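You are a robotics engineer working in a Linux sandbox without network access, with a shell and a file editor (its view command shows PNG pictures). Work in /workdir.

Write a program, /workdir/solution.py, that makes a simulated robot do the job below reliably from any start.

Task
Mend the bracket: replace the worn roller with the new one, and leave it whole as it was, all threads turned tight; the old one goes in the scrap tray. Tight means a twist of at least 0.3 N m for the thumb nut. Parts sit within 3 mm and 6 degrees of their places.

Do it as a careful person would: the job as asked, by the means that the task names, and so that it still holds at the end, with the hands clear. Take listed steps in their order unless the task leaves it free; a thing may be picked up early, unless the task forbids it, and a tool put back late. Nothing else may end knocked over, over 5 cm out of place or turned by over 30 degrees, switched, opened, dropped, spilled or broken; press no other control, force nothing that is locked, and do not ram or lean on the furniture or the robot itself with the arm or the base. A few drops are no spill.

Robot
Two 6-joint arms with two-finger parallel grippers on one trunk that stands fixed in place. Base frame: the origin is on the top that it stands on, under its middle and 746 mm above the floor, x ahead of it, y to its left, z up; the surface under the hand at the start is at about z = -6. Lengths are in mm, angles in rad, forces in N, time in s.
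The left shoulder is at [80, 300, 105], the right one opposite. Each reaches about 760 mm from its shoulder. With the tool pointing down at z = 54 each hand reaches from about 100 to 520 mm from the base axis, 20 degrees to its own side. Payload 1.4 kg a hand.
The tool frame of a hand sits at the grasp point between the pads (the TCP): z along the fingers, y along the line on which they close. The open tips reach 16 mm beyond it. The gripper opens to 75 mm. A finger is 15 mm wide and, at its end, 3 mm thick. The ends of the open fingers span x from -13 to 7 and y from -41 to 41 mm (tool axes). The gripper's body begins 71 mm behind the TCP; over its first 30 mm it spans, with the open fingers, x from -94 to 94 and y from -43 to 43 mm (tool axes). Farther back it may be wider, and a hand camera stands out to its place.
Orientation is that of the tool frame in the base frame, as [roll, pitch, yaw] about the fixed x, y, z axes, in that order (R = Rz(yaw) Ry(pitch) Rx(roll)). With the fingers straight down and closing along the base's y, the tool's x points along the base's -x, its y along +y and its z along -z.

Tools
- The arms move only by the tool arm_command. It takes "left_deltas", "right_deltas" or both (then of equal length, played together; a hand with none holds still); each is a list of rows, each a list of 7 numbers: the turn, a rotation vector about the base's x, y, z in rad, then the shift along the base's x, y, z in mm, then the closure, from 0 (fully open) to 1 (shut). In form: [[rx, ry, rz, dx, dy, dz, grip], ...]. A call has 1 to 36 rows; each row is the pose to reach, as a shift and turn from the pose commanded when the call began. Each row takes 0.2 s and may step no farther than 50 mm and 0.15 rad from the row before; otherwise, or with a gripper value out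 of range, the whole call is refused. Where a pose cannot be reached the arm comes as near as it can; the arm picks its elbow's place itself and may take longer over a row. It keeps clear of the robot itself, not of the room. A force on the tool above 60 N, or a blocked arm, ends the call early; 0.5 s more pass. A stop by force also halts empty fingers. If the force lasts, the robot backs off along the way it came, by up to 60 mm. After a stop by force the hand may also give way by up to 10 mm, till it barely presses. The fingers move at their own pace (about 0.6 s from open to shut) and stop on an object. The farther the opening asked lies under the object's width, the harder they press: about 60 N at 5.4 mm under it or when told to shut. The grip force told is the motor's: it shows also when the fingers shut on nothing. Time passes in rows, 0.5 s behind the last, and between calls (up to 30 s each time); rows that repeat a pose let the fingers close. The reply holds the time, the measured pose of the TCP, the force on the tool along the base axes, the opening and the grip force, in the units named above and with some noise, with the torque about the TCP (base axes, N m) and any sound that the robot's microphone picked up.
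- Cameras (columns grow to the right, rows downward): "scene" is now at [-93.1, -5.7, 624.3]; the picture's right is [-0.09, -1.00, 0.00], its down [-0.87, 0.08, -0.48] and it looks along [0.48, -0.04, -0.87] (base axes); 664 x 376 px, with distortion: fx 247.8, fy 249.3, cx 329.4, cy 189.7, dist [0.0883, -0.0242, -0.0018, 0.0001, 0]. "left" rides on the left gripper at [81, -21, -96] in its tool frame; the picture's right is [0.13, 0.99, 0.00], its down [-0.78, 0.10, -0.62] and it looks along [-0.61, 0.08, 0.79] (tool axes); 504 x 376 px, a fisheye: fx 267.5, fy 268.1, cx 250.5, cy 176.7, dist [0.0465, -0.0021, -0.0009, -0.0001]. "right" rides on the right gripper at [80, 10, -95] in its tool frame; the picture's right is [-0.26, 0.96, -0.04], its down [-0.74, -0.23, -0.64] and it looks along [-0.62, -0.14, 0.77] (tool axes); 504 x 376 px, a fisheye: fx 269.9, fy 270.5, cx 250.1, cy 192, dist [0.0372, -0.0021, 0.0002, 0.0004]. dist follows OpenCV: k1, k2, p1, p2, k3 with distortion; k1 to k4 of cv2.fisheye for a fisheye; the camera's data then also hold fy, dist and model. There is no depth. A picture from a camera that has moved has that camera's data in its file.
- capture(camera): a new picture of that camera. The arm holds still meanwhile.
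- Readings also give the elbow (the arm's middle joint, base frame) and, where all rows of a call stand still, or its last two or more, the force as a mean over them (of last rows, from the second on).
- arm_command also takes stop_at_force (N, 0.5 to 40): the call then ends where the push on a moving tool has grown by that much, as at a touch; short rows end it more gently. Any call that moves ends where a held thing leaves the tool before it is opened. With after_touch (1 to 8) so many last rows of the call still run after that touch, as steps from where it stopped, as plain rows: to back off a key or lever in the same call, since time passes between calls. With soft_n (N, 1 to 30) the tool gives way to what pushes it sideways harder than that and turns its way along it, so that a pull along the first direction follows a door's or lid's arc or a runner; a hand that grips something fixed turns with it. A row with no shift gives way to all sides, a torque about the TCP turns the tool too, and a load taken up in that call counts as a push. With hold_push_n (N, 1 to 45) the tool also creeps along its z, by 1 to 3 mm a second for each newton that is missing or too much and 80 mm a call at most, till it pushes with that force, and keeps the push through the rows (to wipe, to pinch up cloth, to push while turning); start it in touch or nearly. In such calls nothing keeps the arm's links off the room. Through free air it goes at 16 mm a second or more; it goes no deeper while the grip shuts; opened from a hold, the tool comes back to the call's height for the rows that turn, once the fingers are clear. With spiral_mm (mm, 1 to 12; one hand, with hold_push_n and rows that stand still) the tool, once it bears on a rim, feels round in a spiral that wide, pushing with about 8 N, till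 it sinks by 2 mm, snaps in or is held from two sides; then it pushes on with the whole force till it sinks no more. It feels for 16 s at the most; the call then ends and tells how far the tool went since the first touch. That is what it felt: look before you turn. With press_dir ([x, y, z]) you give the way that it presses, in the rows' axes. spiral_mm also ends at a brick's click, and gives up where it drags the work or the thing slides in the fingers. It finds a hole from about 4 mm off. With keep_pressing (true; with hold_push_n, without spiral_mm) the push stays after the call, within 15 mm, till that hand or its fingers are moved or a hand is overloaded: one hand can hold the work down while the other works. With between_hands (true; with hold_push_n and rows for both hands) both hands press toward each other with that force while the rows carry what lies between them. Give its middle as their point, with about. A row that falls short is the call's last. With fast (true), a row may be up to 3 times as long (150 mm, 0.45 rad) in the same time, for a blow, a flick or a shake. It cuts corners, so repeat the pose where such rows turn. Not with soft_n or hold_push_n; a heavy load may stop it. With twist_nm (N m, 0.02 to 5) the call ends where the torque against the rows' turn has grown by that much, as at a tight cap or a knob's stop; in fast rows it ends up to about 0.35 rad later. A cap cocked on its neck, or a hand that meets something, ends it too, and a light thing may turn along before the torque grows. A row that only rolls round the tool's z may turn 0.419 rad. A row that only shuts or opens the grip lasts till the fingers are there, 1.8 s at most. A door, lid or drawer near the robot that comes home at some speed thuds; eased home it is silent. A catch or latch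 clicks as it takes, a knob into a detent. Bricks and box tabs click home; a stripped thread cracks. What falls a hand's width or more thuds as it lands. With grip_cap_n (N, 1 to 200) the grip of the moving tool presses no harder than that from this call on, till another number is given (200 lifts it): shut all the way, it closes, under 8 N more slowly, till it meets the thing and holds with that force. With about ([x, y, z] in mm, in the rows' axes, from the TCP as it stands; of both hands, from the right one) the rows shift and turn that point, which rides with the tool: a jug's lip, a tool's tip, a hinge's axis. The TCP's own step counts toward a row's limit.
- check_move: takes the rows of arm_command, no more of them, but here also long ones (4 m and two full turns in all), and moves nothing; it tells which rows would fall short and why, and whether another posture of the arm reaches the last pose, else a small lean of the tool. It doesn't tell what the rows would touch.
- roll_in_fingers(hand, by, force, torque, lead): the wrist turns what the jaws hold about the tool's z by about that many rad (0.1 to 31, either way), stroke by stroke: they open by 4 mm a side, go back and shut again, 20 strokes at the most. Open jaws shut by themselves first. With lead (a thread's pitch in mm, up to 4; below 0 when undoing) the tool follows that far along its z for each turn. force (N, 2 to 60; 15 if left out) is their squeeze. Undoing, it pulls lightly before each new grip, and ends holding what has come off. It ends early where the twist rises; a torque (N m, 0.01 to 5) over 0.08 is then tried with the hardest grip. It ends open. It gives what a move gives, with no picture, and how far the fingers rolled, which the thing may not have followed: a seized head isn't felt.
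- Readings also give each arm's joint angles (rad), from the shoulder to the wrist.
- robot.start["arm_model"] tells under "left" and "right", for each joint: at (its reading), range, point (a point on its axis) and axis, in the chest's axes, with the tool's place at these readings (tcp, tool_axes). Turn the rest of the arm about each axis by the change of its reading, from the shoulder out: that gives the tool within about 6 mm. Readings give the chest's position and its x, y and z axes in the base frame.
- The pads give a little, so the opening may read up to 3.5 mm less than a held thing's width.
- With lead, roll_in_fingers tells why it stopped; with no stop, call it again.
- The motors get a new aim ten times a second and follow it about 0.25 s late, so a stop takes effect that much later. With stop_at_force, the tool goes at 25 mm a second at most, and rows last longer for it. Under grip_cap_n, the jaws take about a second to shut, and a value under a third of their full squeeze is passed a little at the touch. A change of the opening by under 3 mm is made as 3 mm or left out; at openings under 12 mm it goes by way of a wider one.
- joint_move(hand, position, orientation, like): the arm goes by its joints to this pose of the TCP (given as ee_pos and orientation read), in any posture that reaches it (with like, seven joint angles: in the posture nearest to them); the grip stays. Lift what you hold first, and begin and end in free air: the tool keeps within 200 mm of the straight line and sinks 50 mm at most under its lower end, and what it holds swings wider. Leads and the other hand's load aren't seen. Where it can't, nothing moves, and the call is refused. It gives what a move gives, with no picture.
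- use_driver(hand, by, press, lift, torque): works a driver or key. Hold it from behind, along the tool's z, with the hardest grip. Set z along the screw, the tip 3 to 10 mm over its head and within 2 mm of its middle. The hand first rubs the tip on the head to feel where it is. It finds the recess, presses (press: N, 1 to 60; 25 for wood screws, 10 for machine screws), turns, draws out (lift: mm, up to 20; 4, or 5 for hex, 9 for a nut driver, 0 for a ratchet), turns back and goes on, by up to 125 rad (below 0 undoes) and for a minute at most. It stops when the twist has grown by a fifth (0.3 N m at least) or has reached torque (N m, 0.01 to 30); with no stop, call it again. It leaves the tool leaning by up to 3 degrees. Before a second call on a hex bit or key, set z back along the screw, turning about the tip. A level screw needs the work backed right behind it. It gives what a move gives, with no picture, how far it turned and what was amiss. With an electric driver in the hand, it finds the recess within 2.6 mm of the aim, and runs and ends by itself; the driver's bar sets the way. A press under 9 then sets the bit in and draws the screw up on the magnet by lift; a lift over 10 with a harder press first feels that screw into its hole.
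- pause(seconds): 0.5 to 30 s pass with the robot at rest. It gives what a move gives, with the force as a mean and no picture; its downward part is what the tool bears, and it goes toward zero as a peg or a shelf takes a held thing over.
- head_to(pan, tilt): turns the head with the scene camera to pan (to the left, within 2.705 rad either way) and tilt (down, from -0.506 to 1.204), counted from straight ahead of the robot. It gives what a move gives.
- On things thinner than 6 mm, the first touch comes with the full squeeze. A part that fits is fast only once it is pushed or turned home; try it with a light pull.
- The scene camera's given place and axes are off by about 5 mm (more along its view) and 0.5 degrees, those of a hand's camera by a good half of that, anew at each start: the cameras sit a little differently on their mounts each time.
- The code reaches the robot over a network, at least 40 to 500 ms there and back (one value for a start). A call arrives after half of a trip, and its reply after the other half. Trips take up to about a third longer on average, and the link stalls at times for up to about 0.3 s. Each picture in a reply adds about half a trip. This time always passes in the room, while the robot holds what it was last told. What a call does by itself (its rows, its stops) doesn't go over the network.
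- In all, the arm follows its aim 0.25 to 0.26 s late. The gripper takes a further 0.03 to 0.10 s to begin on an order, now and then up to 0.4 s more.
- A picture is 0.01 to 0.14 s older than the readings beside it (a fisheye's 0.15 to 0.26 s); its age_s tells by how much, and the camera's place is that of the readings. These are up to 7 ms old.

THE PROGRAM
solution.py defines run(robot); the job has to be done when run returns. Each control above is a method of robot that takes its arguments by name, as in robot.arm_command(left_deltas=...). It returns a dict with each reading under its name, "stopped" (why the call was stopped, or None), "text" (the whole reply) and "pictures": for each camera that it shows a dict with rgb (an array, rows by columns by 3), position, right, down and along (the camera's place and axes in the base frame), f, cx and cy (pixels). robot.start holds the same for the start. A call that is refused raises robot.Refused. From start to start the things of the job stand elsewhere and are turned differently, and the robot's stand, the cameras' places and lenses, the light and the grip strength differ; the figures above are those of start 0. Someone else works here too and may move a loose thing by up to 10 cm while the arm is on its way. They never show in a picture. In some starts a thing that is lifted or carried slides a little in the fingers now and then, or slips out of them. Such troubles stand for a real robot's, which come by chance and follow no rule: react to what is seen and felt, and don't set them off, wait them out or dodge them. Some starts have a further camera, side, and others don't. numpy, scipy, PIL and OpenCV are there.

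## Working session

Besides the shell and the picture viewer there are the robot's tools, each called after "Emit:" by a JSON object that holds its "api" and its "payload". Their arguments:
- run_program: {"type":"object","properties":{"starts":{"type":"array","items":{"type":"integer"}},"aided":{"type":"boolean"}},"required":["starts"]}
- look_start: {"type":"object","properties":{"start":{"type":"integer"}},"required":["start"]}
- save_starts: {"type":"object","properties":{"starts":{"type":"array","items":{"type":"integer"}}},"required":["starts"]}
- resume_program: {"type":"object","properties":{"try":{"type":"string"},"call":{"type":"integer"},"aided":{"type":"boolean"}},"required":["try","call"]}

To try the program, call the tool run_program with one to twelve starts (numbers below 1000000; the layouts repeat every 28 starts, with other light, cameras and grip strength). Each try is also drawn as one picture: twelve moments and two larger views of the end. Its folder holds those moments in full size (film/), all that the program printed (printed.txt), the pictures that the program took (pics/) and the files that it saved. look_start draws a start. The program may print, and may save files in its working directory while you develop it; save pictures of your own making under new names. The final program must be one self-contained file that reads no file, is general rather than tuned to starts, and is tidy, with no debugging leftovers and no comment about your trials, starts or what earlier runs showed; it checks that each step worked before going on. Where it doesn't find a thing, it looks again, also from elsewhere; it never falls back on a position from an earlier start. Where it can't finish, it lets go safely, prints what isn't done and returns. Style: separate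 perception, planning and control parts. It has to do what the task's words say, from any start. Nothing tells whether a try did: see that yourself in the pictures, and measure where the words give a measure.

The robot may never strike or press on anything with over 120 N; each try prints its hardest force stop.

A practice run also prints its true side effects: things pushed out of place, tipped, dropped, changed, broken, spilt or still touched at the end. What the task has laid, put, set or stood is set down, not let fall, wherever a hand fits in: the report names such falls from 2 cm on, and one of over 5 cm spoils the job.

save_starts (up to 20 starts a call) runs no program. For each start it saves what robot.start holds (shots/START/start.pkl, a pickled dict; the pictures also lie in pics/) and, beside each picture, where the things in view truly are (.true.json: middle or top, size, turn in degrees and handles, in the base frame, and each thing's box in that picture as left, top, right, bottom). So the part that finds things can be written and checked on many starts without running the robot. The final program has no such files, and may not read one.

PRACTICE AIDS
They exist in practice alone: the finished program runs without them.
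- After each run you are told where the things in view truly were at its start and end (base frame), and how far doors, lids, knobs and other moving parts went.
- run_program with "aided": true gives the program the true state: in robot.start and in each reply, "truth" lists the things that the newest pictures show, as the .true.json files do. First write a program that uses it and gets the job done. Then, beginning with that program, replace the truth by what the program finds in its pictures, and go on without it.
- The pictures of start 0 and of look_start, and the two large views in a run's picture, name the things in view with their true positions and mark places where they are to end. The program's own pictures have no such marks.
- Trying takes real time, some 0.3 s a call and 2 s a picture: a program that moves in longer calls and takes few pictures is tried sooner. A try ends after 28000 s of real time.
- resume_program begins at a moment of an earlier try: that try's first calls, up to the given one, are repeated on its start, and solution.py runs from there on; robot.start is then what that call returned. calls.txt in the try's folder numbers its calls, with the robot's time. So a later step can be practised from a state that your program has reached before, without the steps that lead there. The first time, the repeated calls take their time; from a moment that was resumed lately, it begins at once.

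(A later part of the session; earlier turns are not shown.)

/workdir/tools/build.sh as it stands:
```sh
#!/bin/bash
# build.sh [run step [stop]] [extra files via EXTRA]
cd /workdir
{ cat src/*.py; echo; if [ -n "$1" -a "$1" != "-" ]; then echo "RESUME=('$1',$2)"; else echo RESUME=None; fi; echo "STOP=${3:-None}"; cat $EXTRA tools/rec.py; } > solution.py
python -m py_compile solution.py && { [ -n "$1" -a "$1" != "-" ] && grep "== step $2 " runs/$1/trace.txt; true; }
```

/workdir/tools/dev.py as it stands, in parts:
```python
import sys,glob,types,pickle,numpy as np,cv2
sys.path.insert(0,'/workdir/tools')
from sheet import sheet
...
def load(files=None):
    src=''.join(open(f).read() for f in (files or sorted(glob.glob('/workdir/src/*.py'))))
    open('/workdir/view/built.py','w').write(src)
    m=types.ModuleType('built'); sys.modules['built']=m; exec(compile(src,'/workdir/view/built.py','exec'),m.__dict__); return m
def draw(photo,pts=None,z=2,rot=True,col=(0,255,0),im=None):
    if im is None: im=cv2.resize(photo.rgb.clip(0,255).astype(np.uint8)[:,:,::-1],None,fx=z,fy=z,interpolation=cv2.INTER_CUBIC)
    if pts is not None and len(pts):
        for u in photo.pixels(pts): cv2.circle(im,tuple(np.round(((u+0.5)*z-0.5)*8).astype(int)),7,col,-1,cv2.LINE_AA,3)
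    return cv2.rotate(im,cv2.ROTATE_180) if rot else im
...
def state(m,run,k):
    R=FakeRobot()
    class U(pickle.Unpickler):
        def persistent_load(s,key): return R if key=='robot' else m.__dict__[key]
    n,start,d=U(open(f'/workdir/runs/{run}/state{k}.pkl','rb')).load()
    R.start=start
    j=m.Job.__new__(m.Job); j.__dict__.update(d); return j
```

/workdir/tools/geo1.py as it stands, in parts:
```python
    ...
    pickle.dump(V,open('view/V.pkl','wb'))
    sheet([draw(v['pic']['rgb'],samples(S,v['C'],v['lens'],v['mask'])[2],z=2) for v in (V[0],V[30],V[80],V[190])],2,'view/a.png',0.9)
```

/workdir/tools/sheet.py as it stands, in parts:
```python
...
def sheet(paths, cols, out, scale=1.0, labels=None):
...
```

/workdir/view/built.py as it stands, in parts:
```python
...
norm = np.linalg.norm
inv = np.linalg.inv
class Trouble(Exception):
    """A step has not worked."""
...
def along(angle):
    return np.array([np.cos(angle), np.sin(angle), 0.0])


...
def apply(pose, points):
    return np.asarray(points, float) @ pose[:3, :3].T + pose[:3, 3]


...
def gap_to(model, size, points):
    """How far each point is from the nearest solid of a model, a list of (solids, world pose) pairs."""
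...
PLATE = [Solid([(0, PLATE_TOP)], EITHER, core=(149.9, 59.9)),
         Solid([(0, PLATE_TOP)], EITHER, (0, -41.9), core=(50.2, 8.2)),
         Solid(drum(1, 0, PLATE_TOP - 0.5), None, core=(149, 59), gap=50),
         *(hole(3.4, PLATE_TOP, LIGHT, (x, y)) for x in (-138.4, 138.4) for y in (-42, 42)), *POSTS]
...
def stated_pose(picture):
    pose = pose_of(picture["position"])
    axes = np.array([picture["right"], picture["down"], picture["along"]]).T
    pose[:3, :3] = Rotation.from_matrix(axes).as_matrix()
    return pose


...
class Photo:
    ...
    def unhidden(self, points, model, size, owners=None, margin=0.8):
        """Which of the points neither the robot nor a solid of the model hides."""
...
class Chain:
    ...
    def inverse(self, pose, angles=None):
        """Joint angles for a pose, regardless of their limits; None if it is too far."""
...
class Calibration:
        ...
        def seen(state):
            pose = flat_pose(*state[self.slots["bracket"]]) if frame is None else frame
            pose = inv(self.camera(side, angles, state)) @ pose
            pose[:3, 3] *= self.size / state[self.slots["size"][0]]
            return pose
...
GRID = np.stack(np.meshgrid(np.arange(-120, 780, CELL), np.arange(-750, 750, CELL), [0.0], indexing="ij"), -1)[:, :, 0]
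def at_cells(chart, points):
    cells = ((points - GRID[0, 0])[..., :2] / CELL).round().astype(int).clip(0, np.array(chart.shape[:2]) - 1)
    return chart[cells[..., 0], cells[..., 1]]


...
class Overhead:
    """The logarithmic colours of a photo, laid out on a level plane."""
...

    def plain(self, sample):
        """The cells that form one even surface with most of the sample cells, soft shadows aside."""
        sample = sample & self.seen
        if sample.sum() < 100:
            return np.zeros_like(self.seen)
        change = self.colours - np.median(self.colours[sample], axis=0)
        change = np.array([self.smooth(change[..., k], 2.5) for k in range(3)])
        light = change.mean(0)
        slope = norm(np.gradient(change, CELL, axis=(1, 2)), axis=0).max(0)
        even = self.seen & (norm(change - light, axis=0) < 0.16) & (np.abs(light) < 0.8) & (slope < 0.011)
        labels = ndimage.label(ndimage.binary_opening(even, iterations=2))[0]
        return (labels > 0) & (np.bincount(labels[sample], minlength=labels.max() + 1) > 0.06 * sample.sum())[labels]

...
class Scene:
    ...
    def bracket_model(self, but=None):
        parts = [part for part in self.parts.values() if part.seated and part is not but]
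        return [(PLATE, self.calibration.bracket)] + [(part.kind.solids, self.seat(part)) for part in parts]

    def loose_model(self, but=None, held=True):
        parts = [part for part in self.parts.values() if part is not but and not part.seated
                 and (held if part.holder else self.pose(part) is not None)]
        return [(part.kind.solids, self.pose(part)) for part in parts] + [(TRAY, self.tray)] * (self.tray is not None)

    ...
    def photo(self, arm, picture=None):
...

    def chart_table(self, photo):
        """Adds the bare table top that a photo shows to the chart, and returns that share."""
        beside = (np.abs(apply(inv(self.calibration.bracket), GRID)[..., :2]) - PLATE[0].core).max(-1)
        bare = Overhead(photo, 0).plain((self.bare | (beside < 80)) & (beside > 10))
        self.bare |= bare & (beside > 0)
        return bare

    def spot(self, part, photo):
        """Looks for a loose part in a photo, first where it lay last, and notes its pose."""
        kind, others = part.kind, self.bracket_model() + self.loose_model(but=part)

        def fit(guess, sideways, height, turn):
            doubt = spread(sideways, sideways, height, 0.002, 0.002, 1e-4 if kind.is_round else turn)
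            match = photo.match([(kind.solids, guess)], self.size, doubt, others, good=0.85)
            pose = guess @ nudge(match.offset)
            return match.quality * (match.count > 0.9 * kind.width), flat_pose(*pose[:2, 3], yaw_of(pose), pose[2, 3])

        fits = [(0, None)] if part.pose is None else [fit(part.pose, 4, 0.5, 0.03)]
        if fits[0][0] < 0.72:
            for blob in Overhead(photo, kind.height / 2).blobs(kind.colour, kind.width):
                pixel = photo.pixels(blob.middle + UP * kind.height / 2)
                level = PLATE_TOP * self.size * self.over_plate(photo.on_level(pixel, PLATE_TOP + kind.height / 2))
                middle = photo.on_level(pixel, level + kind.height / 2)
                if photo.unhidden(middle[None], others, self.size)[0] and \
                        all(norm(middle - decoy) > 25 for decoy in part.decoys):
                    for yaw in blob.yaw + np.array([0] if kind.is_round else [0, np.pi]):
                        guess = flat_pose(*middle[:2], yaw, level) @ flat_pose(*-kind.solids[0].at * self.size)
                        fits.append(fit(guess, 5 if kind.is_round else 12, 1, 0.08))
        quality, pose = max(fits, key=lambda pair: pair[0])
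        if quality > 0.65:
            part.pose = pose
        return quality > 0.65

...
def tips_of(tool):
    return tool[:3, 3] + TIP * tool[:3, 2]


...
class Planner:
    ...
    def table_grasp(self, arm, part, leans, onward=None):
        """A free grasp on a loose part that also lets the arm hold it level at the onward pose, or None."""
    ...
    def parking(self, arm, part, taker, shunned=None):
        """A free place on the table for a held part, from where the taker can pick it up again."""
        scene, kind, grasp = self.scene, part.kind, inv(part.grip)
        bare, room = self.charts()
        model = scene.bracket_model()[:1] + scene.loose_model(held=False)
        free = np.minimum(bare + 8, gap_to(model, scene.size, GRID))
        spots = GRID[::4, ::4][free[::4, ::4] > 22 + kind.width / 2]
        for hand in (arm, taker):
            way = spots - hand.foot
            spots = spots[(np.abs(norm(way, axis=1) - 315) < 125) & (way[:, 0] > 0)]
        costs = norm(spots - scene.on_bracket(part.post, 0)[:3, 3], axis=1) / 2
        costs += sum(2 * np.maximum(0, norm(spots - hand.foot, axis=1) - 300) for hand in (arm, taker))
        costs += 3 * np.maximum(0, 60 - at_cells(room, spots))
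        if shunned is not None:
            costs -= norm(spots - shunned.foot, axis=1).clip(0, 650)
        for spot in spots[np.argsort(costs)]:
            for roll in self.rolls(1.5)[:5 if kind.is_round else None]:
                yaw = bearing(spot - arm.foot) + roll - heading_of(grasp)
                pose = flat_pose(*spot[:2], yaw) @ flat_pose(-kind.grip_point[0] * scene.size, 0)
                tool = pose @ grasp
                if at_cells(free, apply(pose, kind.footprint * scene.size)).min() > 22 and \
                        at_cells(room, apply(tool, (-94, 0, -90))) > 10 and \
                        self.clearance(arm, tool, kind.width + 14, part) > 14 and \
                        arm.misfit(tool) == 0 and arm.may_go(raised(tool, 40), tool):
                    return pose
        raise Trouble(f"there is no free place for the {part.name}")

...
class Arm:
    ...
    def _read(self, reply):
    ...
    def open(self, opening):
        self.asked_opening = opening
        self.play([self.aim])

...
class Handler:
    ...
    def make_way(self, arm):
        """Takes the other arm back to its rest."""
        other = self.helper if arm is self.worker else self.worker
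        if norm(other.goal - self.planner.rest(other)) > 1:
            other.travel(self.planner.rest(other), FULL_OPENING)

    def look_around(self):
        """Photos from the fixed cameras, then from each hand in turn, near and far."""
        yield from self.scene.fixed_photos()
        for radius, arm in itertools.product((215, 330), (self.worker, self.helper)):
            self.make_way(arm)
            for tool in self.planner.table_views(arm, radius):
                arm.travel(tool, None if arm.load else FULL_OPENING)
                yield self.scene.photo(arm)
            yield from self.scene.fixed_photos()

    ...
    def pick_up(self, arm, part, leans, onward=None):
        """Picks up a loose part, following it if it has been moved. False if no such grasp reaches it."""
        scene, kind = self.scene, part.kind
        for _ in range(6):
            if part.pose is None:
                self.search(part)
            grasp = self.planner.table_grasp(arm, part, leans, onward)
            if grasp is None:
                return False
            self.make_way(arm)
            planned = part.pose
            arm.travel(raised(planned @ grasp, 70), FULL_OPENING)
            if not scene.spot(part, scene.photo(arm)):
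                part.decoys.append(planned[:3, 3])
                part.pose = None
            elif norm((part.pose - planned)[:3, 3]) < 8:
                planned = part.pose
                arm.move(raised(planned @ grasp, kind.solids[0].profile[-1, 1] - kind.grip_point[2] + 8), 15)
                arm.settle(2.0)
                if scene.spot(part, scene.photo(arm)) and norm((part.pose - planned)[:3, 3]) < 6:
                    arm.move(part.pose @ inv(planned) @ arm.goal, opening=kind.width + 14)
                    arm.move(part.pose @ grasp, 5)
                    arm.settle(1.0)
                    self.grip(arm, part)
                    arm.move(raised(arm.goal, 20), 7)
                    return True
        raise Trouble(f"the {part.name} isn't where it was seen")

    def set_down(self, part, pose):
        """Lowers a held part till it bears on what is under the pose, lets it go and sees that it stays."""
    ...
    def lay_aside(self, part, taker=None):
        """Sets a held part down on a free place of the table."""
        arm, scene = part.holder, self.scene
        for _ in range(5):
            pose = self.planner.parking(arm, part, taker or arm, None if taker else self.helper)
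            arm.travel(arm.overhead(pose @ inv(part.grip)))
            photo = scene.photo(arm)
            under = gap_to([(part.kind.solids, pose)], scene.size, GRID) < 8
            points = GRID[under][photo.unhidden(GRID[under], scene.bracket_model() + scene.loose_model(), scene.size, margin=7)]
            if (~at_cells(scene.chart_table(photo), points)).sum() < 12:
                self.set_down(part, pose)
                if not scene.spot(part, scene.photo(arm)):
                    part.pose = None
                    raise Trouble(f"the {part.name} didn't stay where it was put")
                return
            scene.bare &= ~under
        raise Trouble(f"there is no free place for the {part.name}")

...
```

```bash
cd /workdir; grep -v "check_move" runs/010_start19/trace.txt | cut -c1-210 | head -90; grep "check_move" runs/010_start19/trace.txt | cut -c1-400 | awk 'NR%60==1' | head
```

```text
== step 7 take off the retaining ring call 316 t 0 size 0.9419 bracket [ 322.61 -118.9   -78.73]
 317 play [move<travel<make_way] r tips [ 144.3 -107.7  135.6] err [ 2.7 -0.1  2.1  0.7  0.1  1.1] F [-0.1  0.2 -0.6] Tz -0.04 o 33.6
 318 play [travel<make_way<hold_plate] r tips [180.6 -77.3 178.5] err [  0.6   0.1   1.9  -1.4 -77.7  -1.9] F [-0.2  0.2 -0.4] Tz 0.03 o 74.9
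 319 play [travel<hover<hold_plate] l tips [-131.8  -40.3  162.1] err [-0.6 -1.3 -1.2  6.  -0.7 -1.5] F [ 0.   1.1 -0.8] Tz 0.01 o 74.9
 320 match [_m<look_at_bracket<look_at_bracket] n=519 q=0.86 [ 9.8 -4.7 19.3  1.7 -2.3  1.3]
 321 play [travel<hover<hold_plate] l tips [-131.8  -38.1  161. ] err [ 1.4 -1.7  0.   8.6 -3.8  2.5] F [0.  0.2 0.3] Tz -0.01 o 74.9
 322 match [_m<look_at_bracket<look_at_bracket] n=515 q=0.87 [ 1.3 -2.   0.8 -0.1 -0.1 -0.2]
 323 play [move<hold_plate<pull_off_ring] l tips [-131.5  -38.2  162.2] err [ 1.1 -0.6 -0.5  2.1 -3.4 -1.8] F [ 1.  -1.4 -0.1] Tz 0.0 o 13.9
 324 play [move<hold_plate<pull_off_ring] l tips [-130.   -39.2   52.4] err [-0.5  1.2 -0.5 -2.3 -3.1 -5. ] F [0.  0.3 0.9] Tz 0.01 o 13.9
 325 match [_m<look_at_bracket<look_at_bracket] n=455 q=0.81 [-1.3 -1.7  2.  -0.1 -0.2  0.1]
 326 play [move<hold_plate<pull_off_ring] l tips [-130.2  -38.5   33.8] err [ 0.2  0.8 -0.2 -0.4 -1.9 -0.9] F [-0.6  0.6  1.4] Tz 0.0 o 13.9
 327 play [move<hold_plate<pull_off_ring] l tips [-128.1  -38.3   26.6] err [ -0.7   5.3  -0.8 -15.7  -2.1  -4.9] F [0.4 0.1 1. ] Tz -0.01 o 13.9
 329 play [hold_plate<pull_off_ring<remove] l tips [-133.1  -46.5   13. ] err [ -4.9  -9.8  -0.1  26.1 -22.9 -47.2] F [-0.7 -0.3 14.4] Tz -0.03 o 12.7
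 330 play [travel<hover<reach_down_to] r tips [-93.4   0.2 120.3] err [-1.5 -0.4  0.3  2.2  0.8  1.3] F [-0.7  0.5  0.4] Tz 0.0 o 43.0
 331 match [_m<look_at_bracket<look_at_bracket] n=371 q=0.89 [-0.3  1.4  0.2  0.   0.  -0.3]
 332 play [move<reach_down_to<pull_off_ring] r tips [-94.2  -1.4 119.9] err [-0.2 -1.5  0.6  3.3  0.9 -3.4] F [-1.2 -2.3 -1.5] Tz -0.01 o 43.0
 333 play [move<reach_down_to<pull_off_ring] r tips [-94.7  -0.7  54.7] err [ 0.  -0.7 -0.7 -1.5  1.  -3.7] F [-0.2 -0.1 -0.4] Tz 0.0 o 43.0
 334 play [shut<grip<pull_off_ring] r tips [-95.2  -0.1  52.4] err [ 0.2 -0.   1.5 -1.1 -1.7  5.4] F [-0.3 -0.7  0.5] Tz 0.06 o 24.5
 335 play [pull_off_ring<remove<attempt] r tips [-95.6   0.   52.7] err [ 0.5  0.3  1.2 -1.2 -0.8  3.4] F [-0.5 -1.9 -3.3] Tz 0.02 o 24.5 part [-95.4   0.1  48.7]
 336 play [pull_off_ring<remove<attempt] r tips [-95.1   0.5  53.3] err [-0.1  0.5  0.6 -2.3  1.2  3.3] F [ 0.1  0.7 -4.4] Tz -0.03 o 24.5 part [-94.9   0.6  49.3]
 337 play [pull_off_ring<remove<attempt] r tips [-95.6   0.4  53.5] err [ 0.4  0.5  0.5 -1.3  1.1  1.3] F [ 0.   1.  -5.6] Tz -0.03 o 24.5 part [-95.4   0.4  49.5]
   # 338 arm_command ['heard: pop']
 338 play [pull_off_ring<remove<attempt] r tips [-96.7  -0.   69.8] err [  1.5   0.6 -14.9 -30.   13.3   1.8] F [-1.6 -3.8 -1.6] Tz 0.0 o 24.5 part [-96.6   0.2  65.8]
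 339 play [move<draw_off<pull_off_ring] r tips [-93.1  -1.   83.3] err [-1.2 -1.5  2.3  0.4  1.   1.4] F [-0.1 -0.5 -0.3] Tz -0.01 o 24.5 part [-92.9  -0.9  79.3]
 340 play [move<draw_off<pull_off_ring] r tips [-93.8  -0.8  97.2] err [-0.8 -1.1  1.9  0.4  1.  -0.6] F [ 0.3 -0.9 -0.1] Tz -0.03 o 24.5 part [-93.5  -0.7  93.2]
 341 play [move<draw_off<pull_off_ring] r tips [-93.7  -0.7 110.3] err [-0.8 -1.1  2.6  0.4  0.9 -0.6] F [ 0.1 -0.3 -1.4] Tz -0.02 o 24.5 part [-93.5  -0.6 106.3]
 342 play [move<draw_off<pull_off_ring] r tips [-95.2  -0.3 124.6] err [ 0.3 -0.2  1.5 -0.5  0.9 -2.6] F [-2.  -1.  -2.4] Tz -0.01 o 24.5 part [-95.   -0.2 120.6]
 343 play [ease_off<pull_off_ring<remove] l tips [-128.1  -40.    26.5] err [ -1.    4.9  -1.3 -21.    0.2  -6.4] F [ 0.8 -0.3  0.8] Tz -0.01 o 13.9
 345 play [travel<lay_aside<remove] r tips [  76.2 -111.2  140.1] err [-0.3 -0.6  1.8 -2.1 -0.7  4.5] F [0.7 1.2 0.2] Tz -0.04 o 24.5 part [  76.1 -111.   136.1]
 347 play [move<set_down<lay_aside] r tips [  75.9 -111.5   22.9] err [-0.2 -0.2  0.2 -0.2 -6.8 -0.7] F [1.4 0.1 0.3] Tz 0.03 o 24.5 part [  75.7 -111.3   18.9]
 348 match [_m<gauge<set_down] n=30 q=1.00 [ 0.3 -0.2 -1.4 -0.   0.4 -0. ]
 348 gauge True r tips [  75.8 -111.6   23.3] err [-0.3 -0.1 -0.2  0.6 -7.2  1.3] F [1.4 0.1 0.3] Tz 0.03 o 24.5 part [  75.7 -111.3   18.3]
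 349 play [move<set_down<lay_aside] r tips [  76.  -111.8   12.4] err [ 0.1 -0.2  0.   1.5 -0.7 -0.7] F [ 0.3  0.4 -0.2] Tz 0.01 o 24.5 part [  75.9 -111.6    7.4]
 350 play [move<set_down<lay_aside] r tips [  76.1 -111.7    3.2] err [ 0.  -0.4 -2.3 -0.6  0.2  5.3] F [-0.2 -0.5  4.8] Tz -0.02 o 24.5 part [  76.1 -111.5   -1.8]
 351 play [move<set_down<lay_aside] r tips [  75.8 -111.8    3.3] err [ 0.  -0.1 -0.4 -0.5  0.3  3.3] F [0.8 0.6 2.8] Tz 0.04 o 24.5 part [  75.8 -111.6   -1.7]
 352 play [open<release<set_down] r tips [  75.8 -112.2    3.1] err [ 0.3  0.1 -0.2 -0.6  0.3  3.3] F [ 1.1  0.4 -0.1] Tz 0.04 o 41.3
 353 play [move<set_down<lay_aside] r tips [  75.9 -113.5   47.1] err [ 1.5  0.7  3.3 -0.5  4.5  1.4] F [ 0.2 -0.6 -0.5] Tz 0.03 o 41.3
 354 match [_m<fit<spot] n=54 q=0.91 [-0.6  0.8 -0.4  0.   0.  -0. ]
 354 spot retaining ring True [ 227.2 -210.1   -2.1]
== step 8 put the worn roller in the scrap tray call 354 t 591.9 size 0.9421 bracket [ 316.63 -118.94  -78.38]
 355 play [move<travel<make_way] l tips [-131.9  -40.3  136. ] err [ 0.7 -2.5 -0.5  1.7  2.4  1. ] F [-0.1 -0.1 -1. ] Tz -0.03 o 13.9
 356 play [travel<make_way<take_off] l tips [-442.8   56.6  181.5] err [ 0.3  0.4 -1.  -0.3 -2.6  3.5] F [0.9 0.8 0.9] Tz -0.01 o 74.9
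 357 play [move<travel<hover] r tips [  76.5 -112.8  134. ] err [ 1.2 -0.1  3.8 -0.4  4.5  3.4] F [-0.9 -0.2 -0.4] Tz -0.02 o 41.3
 358 play [travel<hover<reach_down_to] r tips [-94.3  -0.7 128.8] err [ 1.  -0.1  1.1  0.5 -1.4 -3.9] F [0.  0.6 0.4] Tz 0.02 o 69.4
 359 match [_m<look_at_bracket<look_at_bracket] n=402 q=0.87 [ 0.1  0.2 -0.3 -0.   0.   0.1]
 360 play [move<reach_down_to<take_off] r tips [-94.8  -0.8 128.6] err [ 0.8  0.3  1.3  0.8  0.7 -0.3] F [-0.1 -0.4  0.1] Tz -0.02 o 69.4
 361 play [move<reach_down_to<take_off] r tips [-94.5  -0.7  40. ] err [ 0.7 -0.  -1.2  0.9 -2.1  1.7] F [0.3 0.1 0.1] Tz 0.01 o 69.4
 362 play [settle<reach_down_to<take_off] r tips [-94.5  -0.5  38. ] err [ 0.7 -0.1  0.8  0.9  0.8  1.7] F [ 0.3 -0.6  0.5] Tz 0.05 o 69.4
 363 play [shut<grip<take_off] r tips [-94.3   0.6  37.2] err [ 0.1 -0.9  1.6  1.  -1.2  2.7] F [-0.5 -0.5 -0.2] Tz 0.02 o 51.6
 364 play [move<draw_off<take_off] r tips [-94.5  -0.5  47.5] err [ 1.1 -0.1  5.2  0.   8.7  1.8] F [ 0.4 -0.8 -2. ] Tz 0.03 o 51.6 part [-94.4  -0.7  34.1]
 365 play [move<draw_off<take_off] r tips [-93.8   0.6  58.7] err [ 0.5 -1.2  4.4  2.1  6.7  3.8] F [ 1.   1.2 -0.6] Tz 0.02 o 51.6 part [-93.7   0.5  45.3]
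 366 play [move<draw_off<take_off] r tips [-94.   -0.2  68.4] err [ 1.2 -0.7  5.8  0.1  8.7  1.8] F [ 0.4  0.  -0.1] Tz -0.02 o 51.6 part [-93.9  -0.3  55. ]
 367 play [move<draw_off<take_off] r tips [-94.3   0.3  78.4] err [ 0.6 -0.7  5.5  0.   4.7  1.8] F [-0.3 -1.   0. ] Tz -0.01 o 51.6 part [-94.3   0.2  65. ]
 368 play [move<draw_off<take_off] r tips [-94.   -0.1  88.7] err [ 1.1 -0.7  5.2  1.   6.7  1.8] F [-0.9  0.7 -1.8] Tz 0.05 o 51.6 part [-93.8  -0.2  75.4]
 369 play [move<draw_off<take_off] r tips [-94.3  -0.5  99.5] err [ 1.2 -0.2  4.8  0.   4.7  1.8] F [-1.  -1.5 -1. ] Tz 0.01 o 51.6 part [-94.2  -0.7  86.1]
 370 play [move<draw_off<take_off] r tips [-94.4   0.4 112.3] err [ 0.3 -0.7  2.9  2.  -0.2  1.7] F [ 0.2 -0.6 -1.1] Tz -0.02 o 51.6 part [-94.3   0.4  98.9]
 371 play [move<draw_off<take_off] r tips [-94.7   0.5 125.4] err [-0.  -0.5  2.7  2.  -4.1  3.7] F [-0.9 -0.6 -0.8] Tz -0.02 o 51.6 part [-94.7   0.5 112. ]
 372 play [move<draw_off<take_off] r tips [-94.7  -0.3 138. ] err [ 0.7 -0.   3.1  2.9 -2.3  1.7] F [-0.9 -0.9  0.2] Tz 0.0 o 51.6 part [-94.7  -0.4 124.6]
 374 play [travel<lay_aside<fetch] r tips [-156.8 -166.3  148.4] err [ 0.4 -1.4  2.8 -0.3  0.6  4. ] F [-1.2 -0.3 -0.9] Tz 0.0 o 51.6 part [-156.7 -166.3  135. ]
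 377 play [travel<lay_aside<fetch] r tips [-203.2  -81.6  150.8] err [  1.8   0.8   0.4  -1.2 -35.4  -1.7] F [-0.9  0.2 -1.2] Tz -0.03 o 51.6 part [-203.6  -81.3  137.4]
 380 play [travel<lay_aside<fetch] r tips [ -83.2 -117.9  146.8] err [-0.6  0.4  4.3  1.6  4.7 -0.4] F [1.3 0.7 0. ] Tz 0.06 o 51.6 part [ -83.1 -117.9  133.4]
 383 play [travel<lay_aside<fetch] r tips [-169.8 -166.1  148. ] err [0.8 0.9 3.1 2.5 3.5 5.1] F [ 0.5 -1.1 -0.6] Tz 0.01 o 51.6 part [-169.7 -166.1  134.7]
 386 play [travel<lay_aside<fetch] r tips [ -87.2 -208.9  147.9] err [ 1.3 -0.1  3.2  1.9  5.3 -6.4] F [-0.1 -0.4  0.3] Tz -0.01 o 51.6 part [ -87.1 -209.   134.5]
 388 play [move<set_down<lay_aside] r tips [ -87.2 -209.8   32.1] err [ 1.7  0.5  0.2 -0.3  2.7 -5.4] F [0.2 0.6 1.2] Tz 0.01 o 51.6 part [ -87.2 -209.9   18.8]
 389 match [_m<gauge<set_down] n=49 q=0.85 [-0.1  0.   0.1 -0.   0.2  0. ]
 389 gauge True r tips [ -87.6 -210.1   32.2] err [ 1.7  1.   0.1 -0.4  1.7 -5.6] F [0.2 0.6 1.2] Tz 0.01 o 51.6 part [ -87.5 -210.2   18.9]
 390 play [move<set_down<lay_aside] r tips [ -86.9 -209.4   19.6] err [ 1.6  0.   0.9  0.2  2.1 -3.4] F [ 0.  -1.  -0.1] Tz -0.02 o 51.6 part [ -86.9 -209.4    6.3]
 391 play [move<set_down<lay_aside] r tips [ -88.3 -208.3   12.7] err [-0.4  0.5 -3.5 -0.8  1.2 -2.5] F [-1.1  0.3  4.2] Tz -0.05 o 51.6 part [ -88.3 -208.4   -0.6]
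 392 play [move<set_down<lay_aside] r tips [ -88.4 -208.5   12.8] err [-0.1  0.7 -1.6 -0.8  1.2 -2.5] F [-0.5  0.6  0.7] Tz 0.02 o 51.6 part [ -88.3 -208.6   -0.5]
 393 play [open<release<set_down] r tips [ -88.1 -208.3   11.3] err [ 0.1  0.3 -0.1 -2.8 -2.8 -2.5] F [-0.1  0.   0.4] Tz -0.02 o 67.7
 394 play [move<set_down<lay_aside] r tips [ -86.  -208.9   54.1] err [ 2.  -0.9  4.4  1.4  6.  -2.4] F [-0.9 -1.1 -0.8] Tz 0.0 o 67.7
 395 match [_m<fit<spot] n=66 q=0.97 [-0.9 -0.5  1.6 -0.  -0.   0. ]
 395 spot worn roller True [107.5 -78.6   1.1]
 475 play [move<travel<pick_up] r tips [ -87.4 -207.9  134.3] err [ 0.5 -0.5  3.5  0.4  5.8 -4.5] F [ 0.2 -0.8 -1.8] Tz 0.01 o 67.7
 476 play [travel<pick_up<fetch] r tips [ -87.  -209.    90.8] err [ 0.3  0.1 -0.3  2.2 -5.4  1.1] F [ 0.7 -0.9 -0.2] Tz -0.01 o 74.6
 477 match [_m<fit<spot] n=66 q=0.98 [-0.5  0.7 -0.3  0.   0.  -0. ]
 477 spot worn roller True [106.6 -78.6   0.7]
 478 play [move<pick_up<fetch] r tips [ -87.2 -209.    33.7] err [ 0.  -0.7  1.4  2.2 -3.5  1.1] F [ 0.7  0.6 -0.2] Tz 0.03 o 74.6
 479 match [_m<fit<spot] n=66 q=0.88 [ 0.4  1.2 -1.  -0.   0.  -0. ]
 479 spot worn roller True [106.  -77.6  -0.2]
 480 play [move<pick_up<fetch] r tips [ -87.8 -209.2   32.9] err [ 0.4 -1.1  1.1  3.1 -5.4  1.1] F [-0.3 -0.5  0. ] Tz 0.0 o 69.6
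 481 play [move<pick_up<fetch] r tips [ -88.7 -209.8   14.2] err [-0.1 -0.3  0.6  3.  -7.3 -0.9] F [ 0.2  0.5 -0.5] Tz 0.0 o 69.6
 482 play [shut<grip<pick_up] r tips [ -88.4 -210.2   12.9] err [ 0.3 -0.1  1.8  2.  -2.3  1.1] F [ 0.1 -0.2  0.5] Tz 0.01 o 51.6
 483 play [move<pick_up<fetch] r tips [ -87.8 -211.    31.7] err [1.2 0.4 4.1 1.  3.7 1.2] F [ 0.4  0.2 -0.4] Tz 0.03 o 51.6 part [ -88.  -210.9   18.5]
 485 play [travel<lay_aside<fetch] r tips [-213.3 -196.3  148.7] err [  1.8   0.9   2.3  -1.  -52.9   1.6] F [-0.8 -0.5 -0.5] Tz -0.02 o 51.6 part [-214.3 -196.   135.5]
 488 play [travel<lay_aside<fetch] r tips [ -98.7 -128.   147.4] err [-1.4  0.7  3.5  4.4  4.  -0.5] F [0.3 0.5 0.4] Tz -0.05 o 51.6 part [ -98.9 -127.8  134.3]
 491 play [travel<lay_aside<fetch] r tips [-172.8 -177.7  148.2] err [-0.5  0.3  2.8 -0.1 -9.9  1.5] F [ 0.6  0.  -1.4] Tz -0.02 o 51.6 part [-173.2 -177.5  135. ]
 494 play [travel<lay_aside<fetch] r tips [-204.   -81.   150.4] err [   0.5    0.7    0.7   -1.  -112.2    0.2] F [-0.9 -0.5 -0.6] Tz 0.0 o 51.6 part [-205.5  -80.   137.4]
 497 play [travel<lay_aside<fetch] r tips [ -75.3 -210.4  148.5] err [-0.5 -0.2  2.5  3.1  5.6 -4.1] F [ 0.1  0.8 -0.1] Tz 0.02 o 51.6 part [ -75.4 -210.2  135.3]
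 499 play [move<set_down<lay_aside] r tips [ -75.7 -210.8   30.6] err [-0.4  0.3  1.6  0.8  1.  -0.1] F [ 0.6 -0.4  0.1] Tz 0.01 o 51.6 part [ -75.9 -210.5   17.4]
   # 396 check_move ['left hand would fall short: row 1, 2 (row 1: the arm would meet the other arm; short by 203.0 mm and 0.646 rad; no clear posture reaches the last pose from here)']
   # 456 check_move ['left hand would fall short: row 1, 2 (row 1: the arm would meet the other arm; short by 262.0 mm and 1.71 rad; no clear posture reaches the last pose from here)']
   # 549 check_move ['left hand would fall short: row 1, 2 (row 1: the arm would meet the other arm; short by 233.0 mm and 0.593 rad; no clear posture reaches the last pose from here)']
   # 638 check_move ['left hand would fall short: row 1, 2 (row 1: the arm would meet the other arm; short by 193.0 mm and 0.611 rad; no clear posture reaches the last pose from here)']
   # 726 check_move ['left hand would fall short: row 1, 2 (row 1: the arm would meet the other arm; short by 186.0 mm and 0.96 rad; no clear posture reaches the last pose from here; it does with the tool turned by [0.0, -0.524, 0.035] rad about the ba']
   # 786 check_move ['left hand would fall short: row 1, 2 (row 1: the arm would meet the other arm; short by 239.0 mm and 0.227 rad; no clear posture reaches the last pose from here)']
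   # 876 check_move ['left hand would fall short: row 1, 2 (row 1: the arm would meet the other arm; short by 196.0 mm and 0.175 rad; no clear posture reaches the last pose from here)']
   # 975 check_move ['left hand would fall short: row 1, 2 (row 1: the arm would meet the other arm; short by 256.0 mm and 1.152 rad; no clear posture reaches the last pose from here; it does with the tool turned by [-0.157, -0.489, 0.105] rad about th']
   # 1071 check_move ['left hand would fall short: row 1, 2 (row 1: the arm would meet the other arm; short by 214.0 mm and 0.995 rad; no clear posture reaches the last pose from here; it does with the tool turned by [0.157, -0.489, 0.07] rad about the ']
   # 1131 check_move ['left hand would fall short: row 1, 2 (row 1: joint 6 at its end (1 is at the shoulder); short by 245.0 mm and 1.676 rad; no clear posture reaches the last pose from here)']
```

```bash
cd /workdir; cat >> tools/dev.py <<'EOF'
def log(run):
    start,L=pickle.load(open(f'/workdir/runs/{run}/log.pkl','rb')); return start,{e[4]:e for e in L}
def pic(L,n):
    p=dict(list(L[n][2]['pictures'].values())[0]); p['rgb']=cv2.imdecode(p['rgb'],1); return p
def at_pic(m,j,L,n):
    "sets the arm to where it was at capture n and gives the photo"
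    side=L[n][1]['camera']; arm=[a for a in j.arms if a.side==side][0]
    for k in range(n,min(L)-1,-1):
        if 'left_opening' in L[k][2]:
            for a in j.arms: a._read(L[k][2])
            break
    p=pic(L,n); arm.angles=arm.chain.inverse(m.stated_pose(p)@m.inv(arm.stated_mount),arm.angles)
    return j.scene.photo(arm,p)
EOF
cat tools/sheet.py; cat > /tmp/t1.py <<'EOF'
import sys; sys.path.insert(0,'/workdir/tools')
from dev import *
m=load()
globals().update({k:v for k,v in m.__dict__.items() if not k.startswith('__')})
j=state(m,'010_start19',8); sc=j.scene
start,L=log('010_start19'); ims=[]
b0=sc.bare.copy()
for n in (375,378,381):
    ph=at_pic(m,j,L,n); t=tips_of(j.worker.tool)*[1,1,0]
    ims.append(draw(ph,np.array([t+along(a)*34 for a in np.arange(0,6.3,0.2)]),z=1))
    o=Overhead(ph,0); bare=sc.chart_table(ph)
    im=((np.exp(o.colours)-12).clip(0,255)*o.seen[...,None]).astype(np.uint8)[:,:,::-1].copy(); im[bare,1]=200; im[np.abs(norm(GRID-t,axis=-1)-34)<2]=255
    ims.append(im[::-1,::-1])
ims.append(np.repeat(b0[::-1,::-1,None],3,2).astype(np.uint8)*255)
sheet(ims,'view/a.png',2) if 0 else None
H=376;W=504
out=np.zeros((H*4,W*2,3),np.uint8)
for k,im in enumerate(ims): out[k//2*H:k//2*H+im.shape[0],k%2*W:k%2*W+im.shape[1]]=im
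cv2.imwrite('view/a.png',out)
EOF
python /tmp/t1.py
```

```text
import cv2, numpy as np, sys
def sheet(paths, cols, out, scale=1.0, labels=None):
    ims=[cv2.imread(p) if isinstance(p,str) else p for p in paths]
    h=max(i.shape[0] for i in ims); w=max(i.shape[1] for i in ims)
    rows=(len(ims)+cols-1)//cols
    H,W=int(h*scale),int(w*scale)
    S=np.zeros((rows*H,cols*W,3),np.uint8)
    for k,i in enumerate(ims):
        i=cv2.resize(i,(int(i.shape[1]*scale),int(i.shape[0]*scale)),interpolation=cv2.INTER_CUBIC if scale>1 else cv2.INTER_AREA)
        if labels is not None: cv2.putText(i,str(labels[k]),(3,14),0,0.5,(0,255,255),1)
        S[(k//cols)*H:(k//cols)*H+i.shape[0],(k%cols)*W:(k%cols)*W+i.shape[1]]=i
    cv2.imwrite(out,S)
if __name__=='__main__':
    import os
    sheet(sys.argv[4:],int(sys.argv[2]),sys.argv[1],float(sys.argv[3]),[os.path.basename(p) for p in sys.argv[4:]])
```

View /workdir/view/a.png

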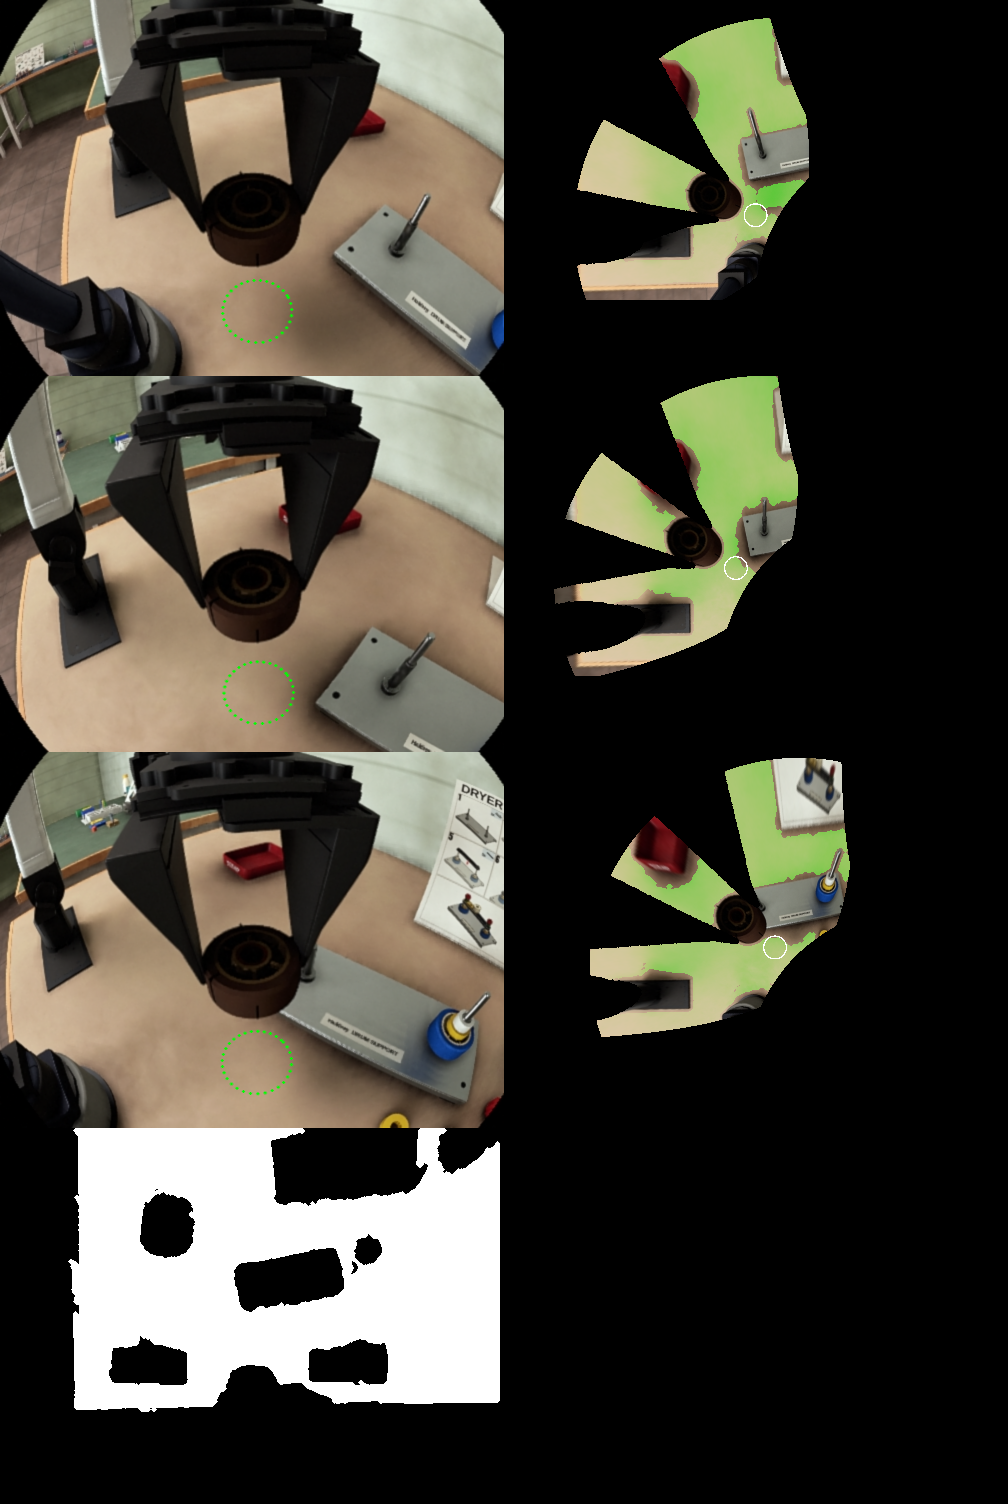

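```bash
cd /workdir; cat > tools/ed.py <<'EOF'
import glob
def rep(old,new):
    hits=[(p,open(p).read()) for p in sorted(glob.glob('/workdir/src/*.py'))]
    hits=[(p,s) for p,s in hits if old in s]
    assert len(hits)==1 and hits[0][1].count(old)==1,(len(hits),old)
    open(hits[0][0],'w').write(hits[0][1].replace(old,new))
def between(a,b,new):
    "replaces from a up to (not including) b"
    hits=[(p,open(p).read()) for p in sorted(glob.glob('/workdir/src/*.py'))]
    hits=[(p,s) for p,s in hits if a in s]
    assert len(hits)==1 and hits[0][1].count(a)==1,(len(hits),a)
    p,s=hits[0]; i=s.index(a); k=s.index(b,i+1) if b else len(s)
    open(p,'w').write(s[:i]+new+s[k:])
EOF
cat > /tmp/e.py <<'EOF'
import sys; sys.path.insert(0,'/workdir/tools')
from ed import *
rep('''    def plain(self, sample):
        """The cells that form one even surface with most of the sample cells, soft shadows aside."""''','''    def plain(self, sample, steepest):
        """The cells that form one even surface with most of the sample cells, shadows of a soft slope aside."""''')
rep("(slope < 0.011)","(slope < steepest)")
between("    def chart_table(self","    def spot(self",'''    def chart_table(self, photo):
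        """Adds the bare table top that a photo shows to the chart."""
        beside = (np.abs(apply(inv(self.calibration.bracket), GRID)[..., :2]) - PLATE[0].core).max(-1)
        self.bare |= Overhead(photo, 0).plain((self.bare | (beside < 80)) & (beside > 10), 0.011) & (beside > 0)

    def is_free(self, kind, pose, photo):
        """Whether the table is still bare where a part is to lie. If not, the chart loses that place."""
        under = gap_to([(kind.solids, pose)], self.size, GRID) < 8
        points = GRID[under][photo.unhidden(GRID[under], self.bracket_model() + self.loose_model(), self.size, margin=7)]
        free = (~at_cells(Overhead(photo, 0).plain(self.bare, 0.024), points)).sum() < 12
        self.bare &= free | ~under
        return free

''')
between("            photo = scene.photo(arm)\n            under =","        raise Trouble(f\"there is no free place",'''            if scene.is_free(part.kind, pose, scene.photo(arm)):
                self.set_down(part, pose)
                if not scene.spot(part, scene.photo(arm)):
                    part.pose = None
                    raise Trouble(f"the {part.name} didn't stay where it was put")
                return
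''')
rep('''            grasp = self.planner.table_grasp(arm, part, leans, onward)
            if grasp is None:
                return False
            self.make_way(arm)
''','''            self.make_way(arm)
            grasp = self.planner.table_grasp(arm, part, leans, onward)
            if grasp is None:
                return False
''')
EOF
python /tmp/e.py; tools/build.sh 010_start19 8 16; sed -n '352,358p' runs/010_start19/calls.txt | cut -c1-150
```

```text
== step 8 put the worn roller in the scrap tray call 354 t 591.9 size 0.9421 bracket [ 316.63 -118.94  -78.38]
352 590.5 s arm_command
353 591.9 s arm_command
354 591.9 s capture
355 593.8 s arm_command
356 600.3 s arm_command
357 602.0 s arm_command
358 605.0 s arm_command
```

Emit:
{"api": "resume_program", "payload": {"try": "010_start19", "call": 354}}

```text
start 19: the program ran to its end; ended at 1394 s after 408 calls; force stops 0; side effects: none; picture: runs/011_start19/film.png
truly, at the start (base frame, mm): bracket plate middle [320.0, -123.0, 48.0], turned -80.0 degrees; new roller middle [404.0, -357.0, 8.0], turned -69.0 degrees; roller middle [336.0, -211.0, 31.0], turned -80.0 degrees; nylon spacer middle [304.0, -34.0, 56.0], turned -80.0 degrees; axle brace middle [320.0, -123.0, 71.0], turned -80.0 degrees; idler arm middle [311.0, -74.0, 88.0], turned -80.0 degrees; damping bush middle [336.0, -211.0, 83.0], turned -80.0 degrees; retaining ring middle [304.0, -34.0, 46.0], turned -80.0 degrees; retaining ring middle [336.0, -211.0, 46.0], turned -80.0 degrees; thumb nut middle [304.0, -34.0, 97.0], turned -80.0 degrees; thumb nut middle [336.0, -211.0, 97.0], turned -80.0 degrees; worn roller middle [304.0, -34.0, 31.0], turned -80.0 degrees; scrap top [483.0, 239.0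, 1.0], turned -99.0 degrees; scrap tray middle [483.0, 239.0, 10.0], turned -99.0 degrees; leaflet middle [662.0, -284.0, 126.0], turned -84.0 degrees
truly, at the end (base frame, mm): bracket plate middle [320.0, -123.0, 48.0], turned -79.0 degrees; new roller middle [404.0, -357.0, 8.0], turned -69.0 degrees; roller middle [336.0, -212.0, 31.0], turned -79.0 degrees; nylon spacer middle [248.0, -275.0, 2.0], turned -89.0 degrees; nylon spacer middle [336.0, -211.0, 56.0], turned -79.0 degrees; axle brace middle [197.0, -432.0, 5.0], turned 110.0 degrees; idler arm middle [321.0, -420.0, 13.0], turned -129.0 degrees; damping bush middle [295.0, -372.0, 1.0], turned 138.0 degrees; damping bush middle [235.0, -372.0, 1.0], turned -146.0 degrees; retaining ring middle [228.0, -214.0, 1.0], turned 19.0 degrees; retaining ring middle [336.0, -212.0, 46.0], turned -79.0 degrees; thumb nut middle [305.0, -323.0, 6.0], turned -25.0 degrees; thumb nut middle [247.0, -324.0, 6.0], turned 17.0 degrees; worn roller middle [495.0, 237.0, 12.0], turned 18.0 degrees; scrap top [483.0, 239.0, 1.0], turned -99.0 degrees; scrap tray middle [483.0, 239.0, 10.0], turned -99.0 degrees
While trying to fit the new roller: the new roller can't be found
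While trying to fit the new roller: the new roller can't be found
While trying to fit the new roller: the new roller can't be found
While trying to fit the new roller: the new roller can't be found
Not done: fit the new roller; fit the retaining ring; fit the spacer; fit the axle brace; fit the idler arm; fit the bush; fit the bush; fit the thumb nut; fit the thumb nut; take the hands clear
['== step 12 take the hands clear call 761 t 1387.1 size 0.941']
real 722 cpu 213
```

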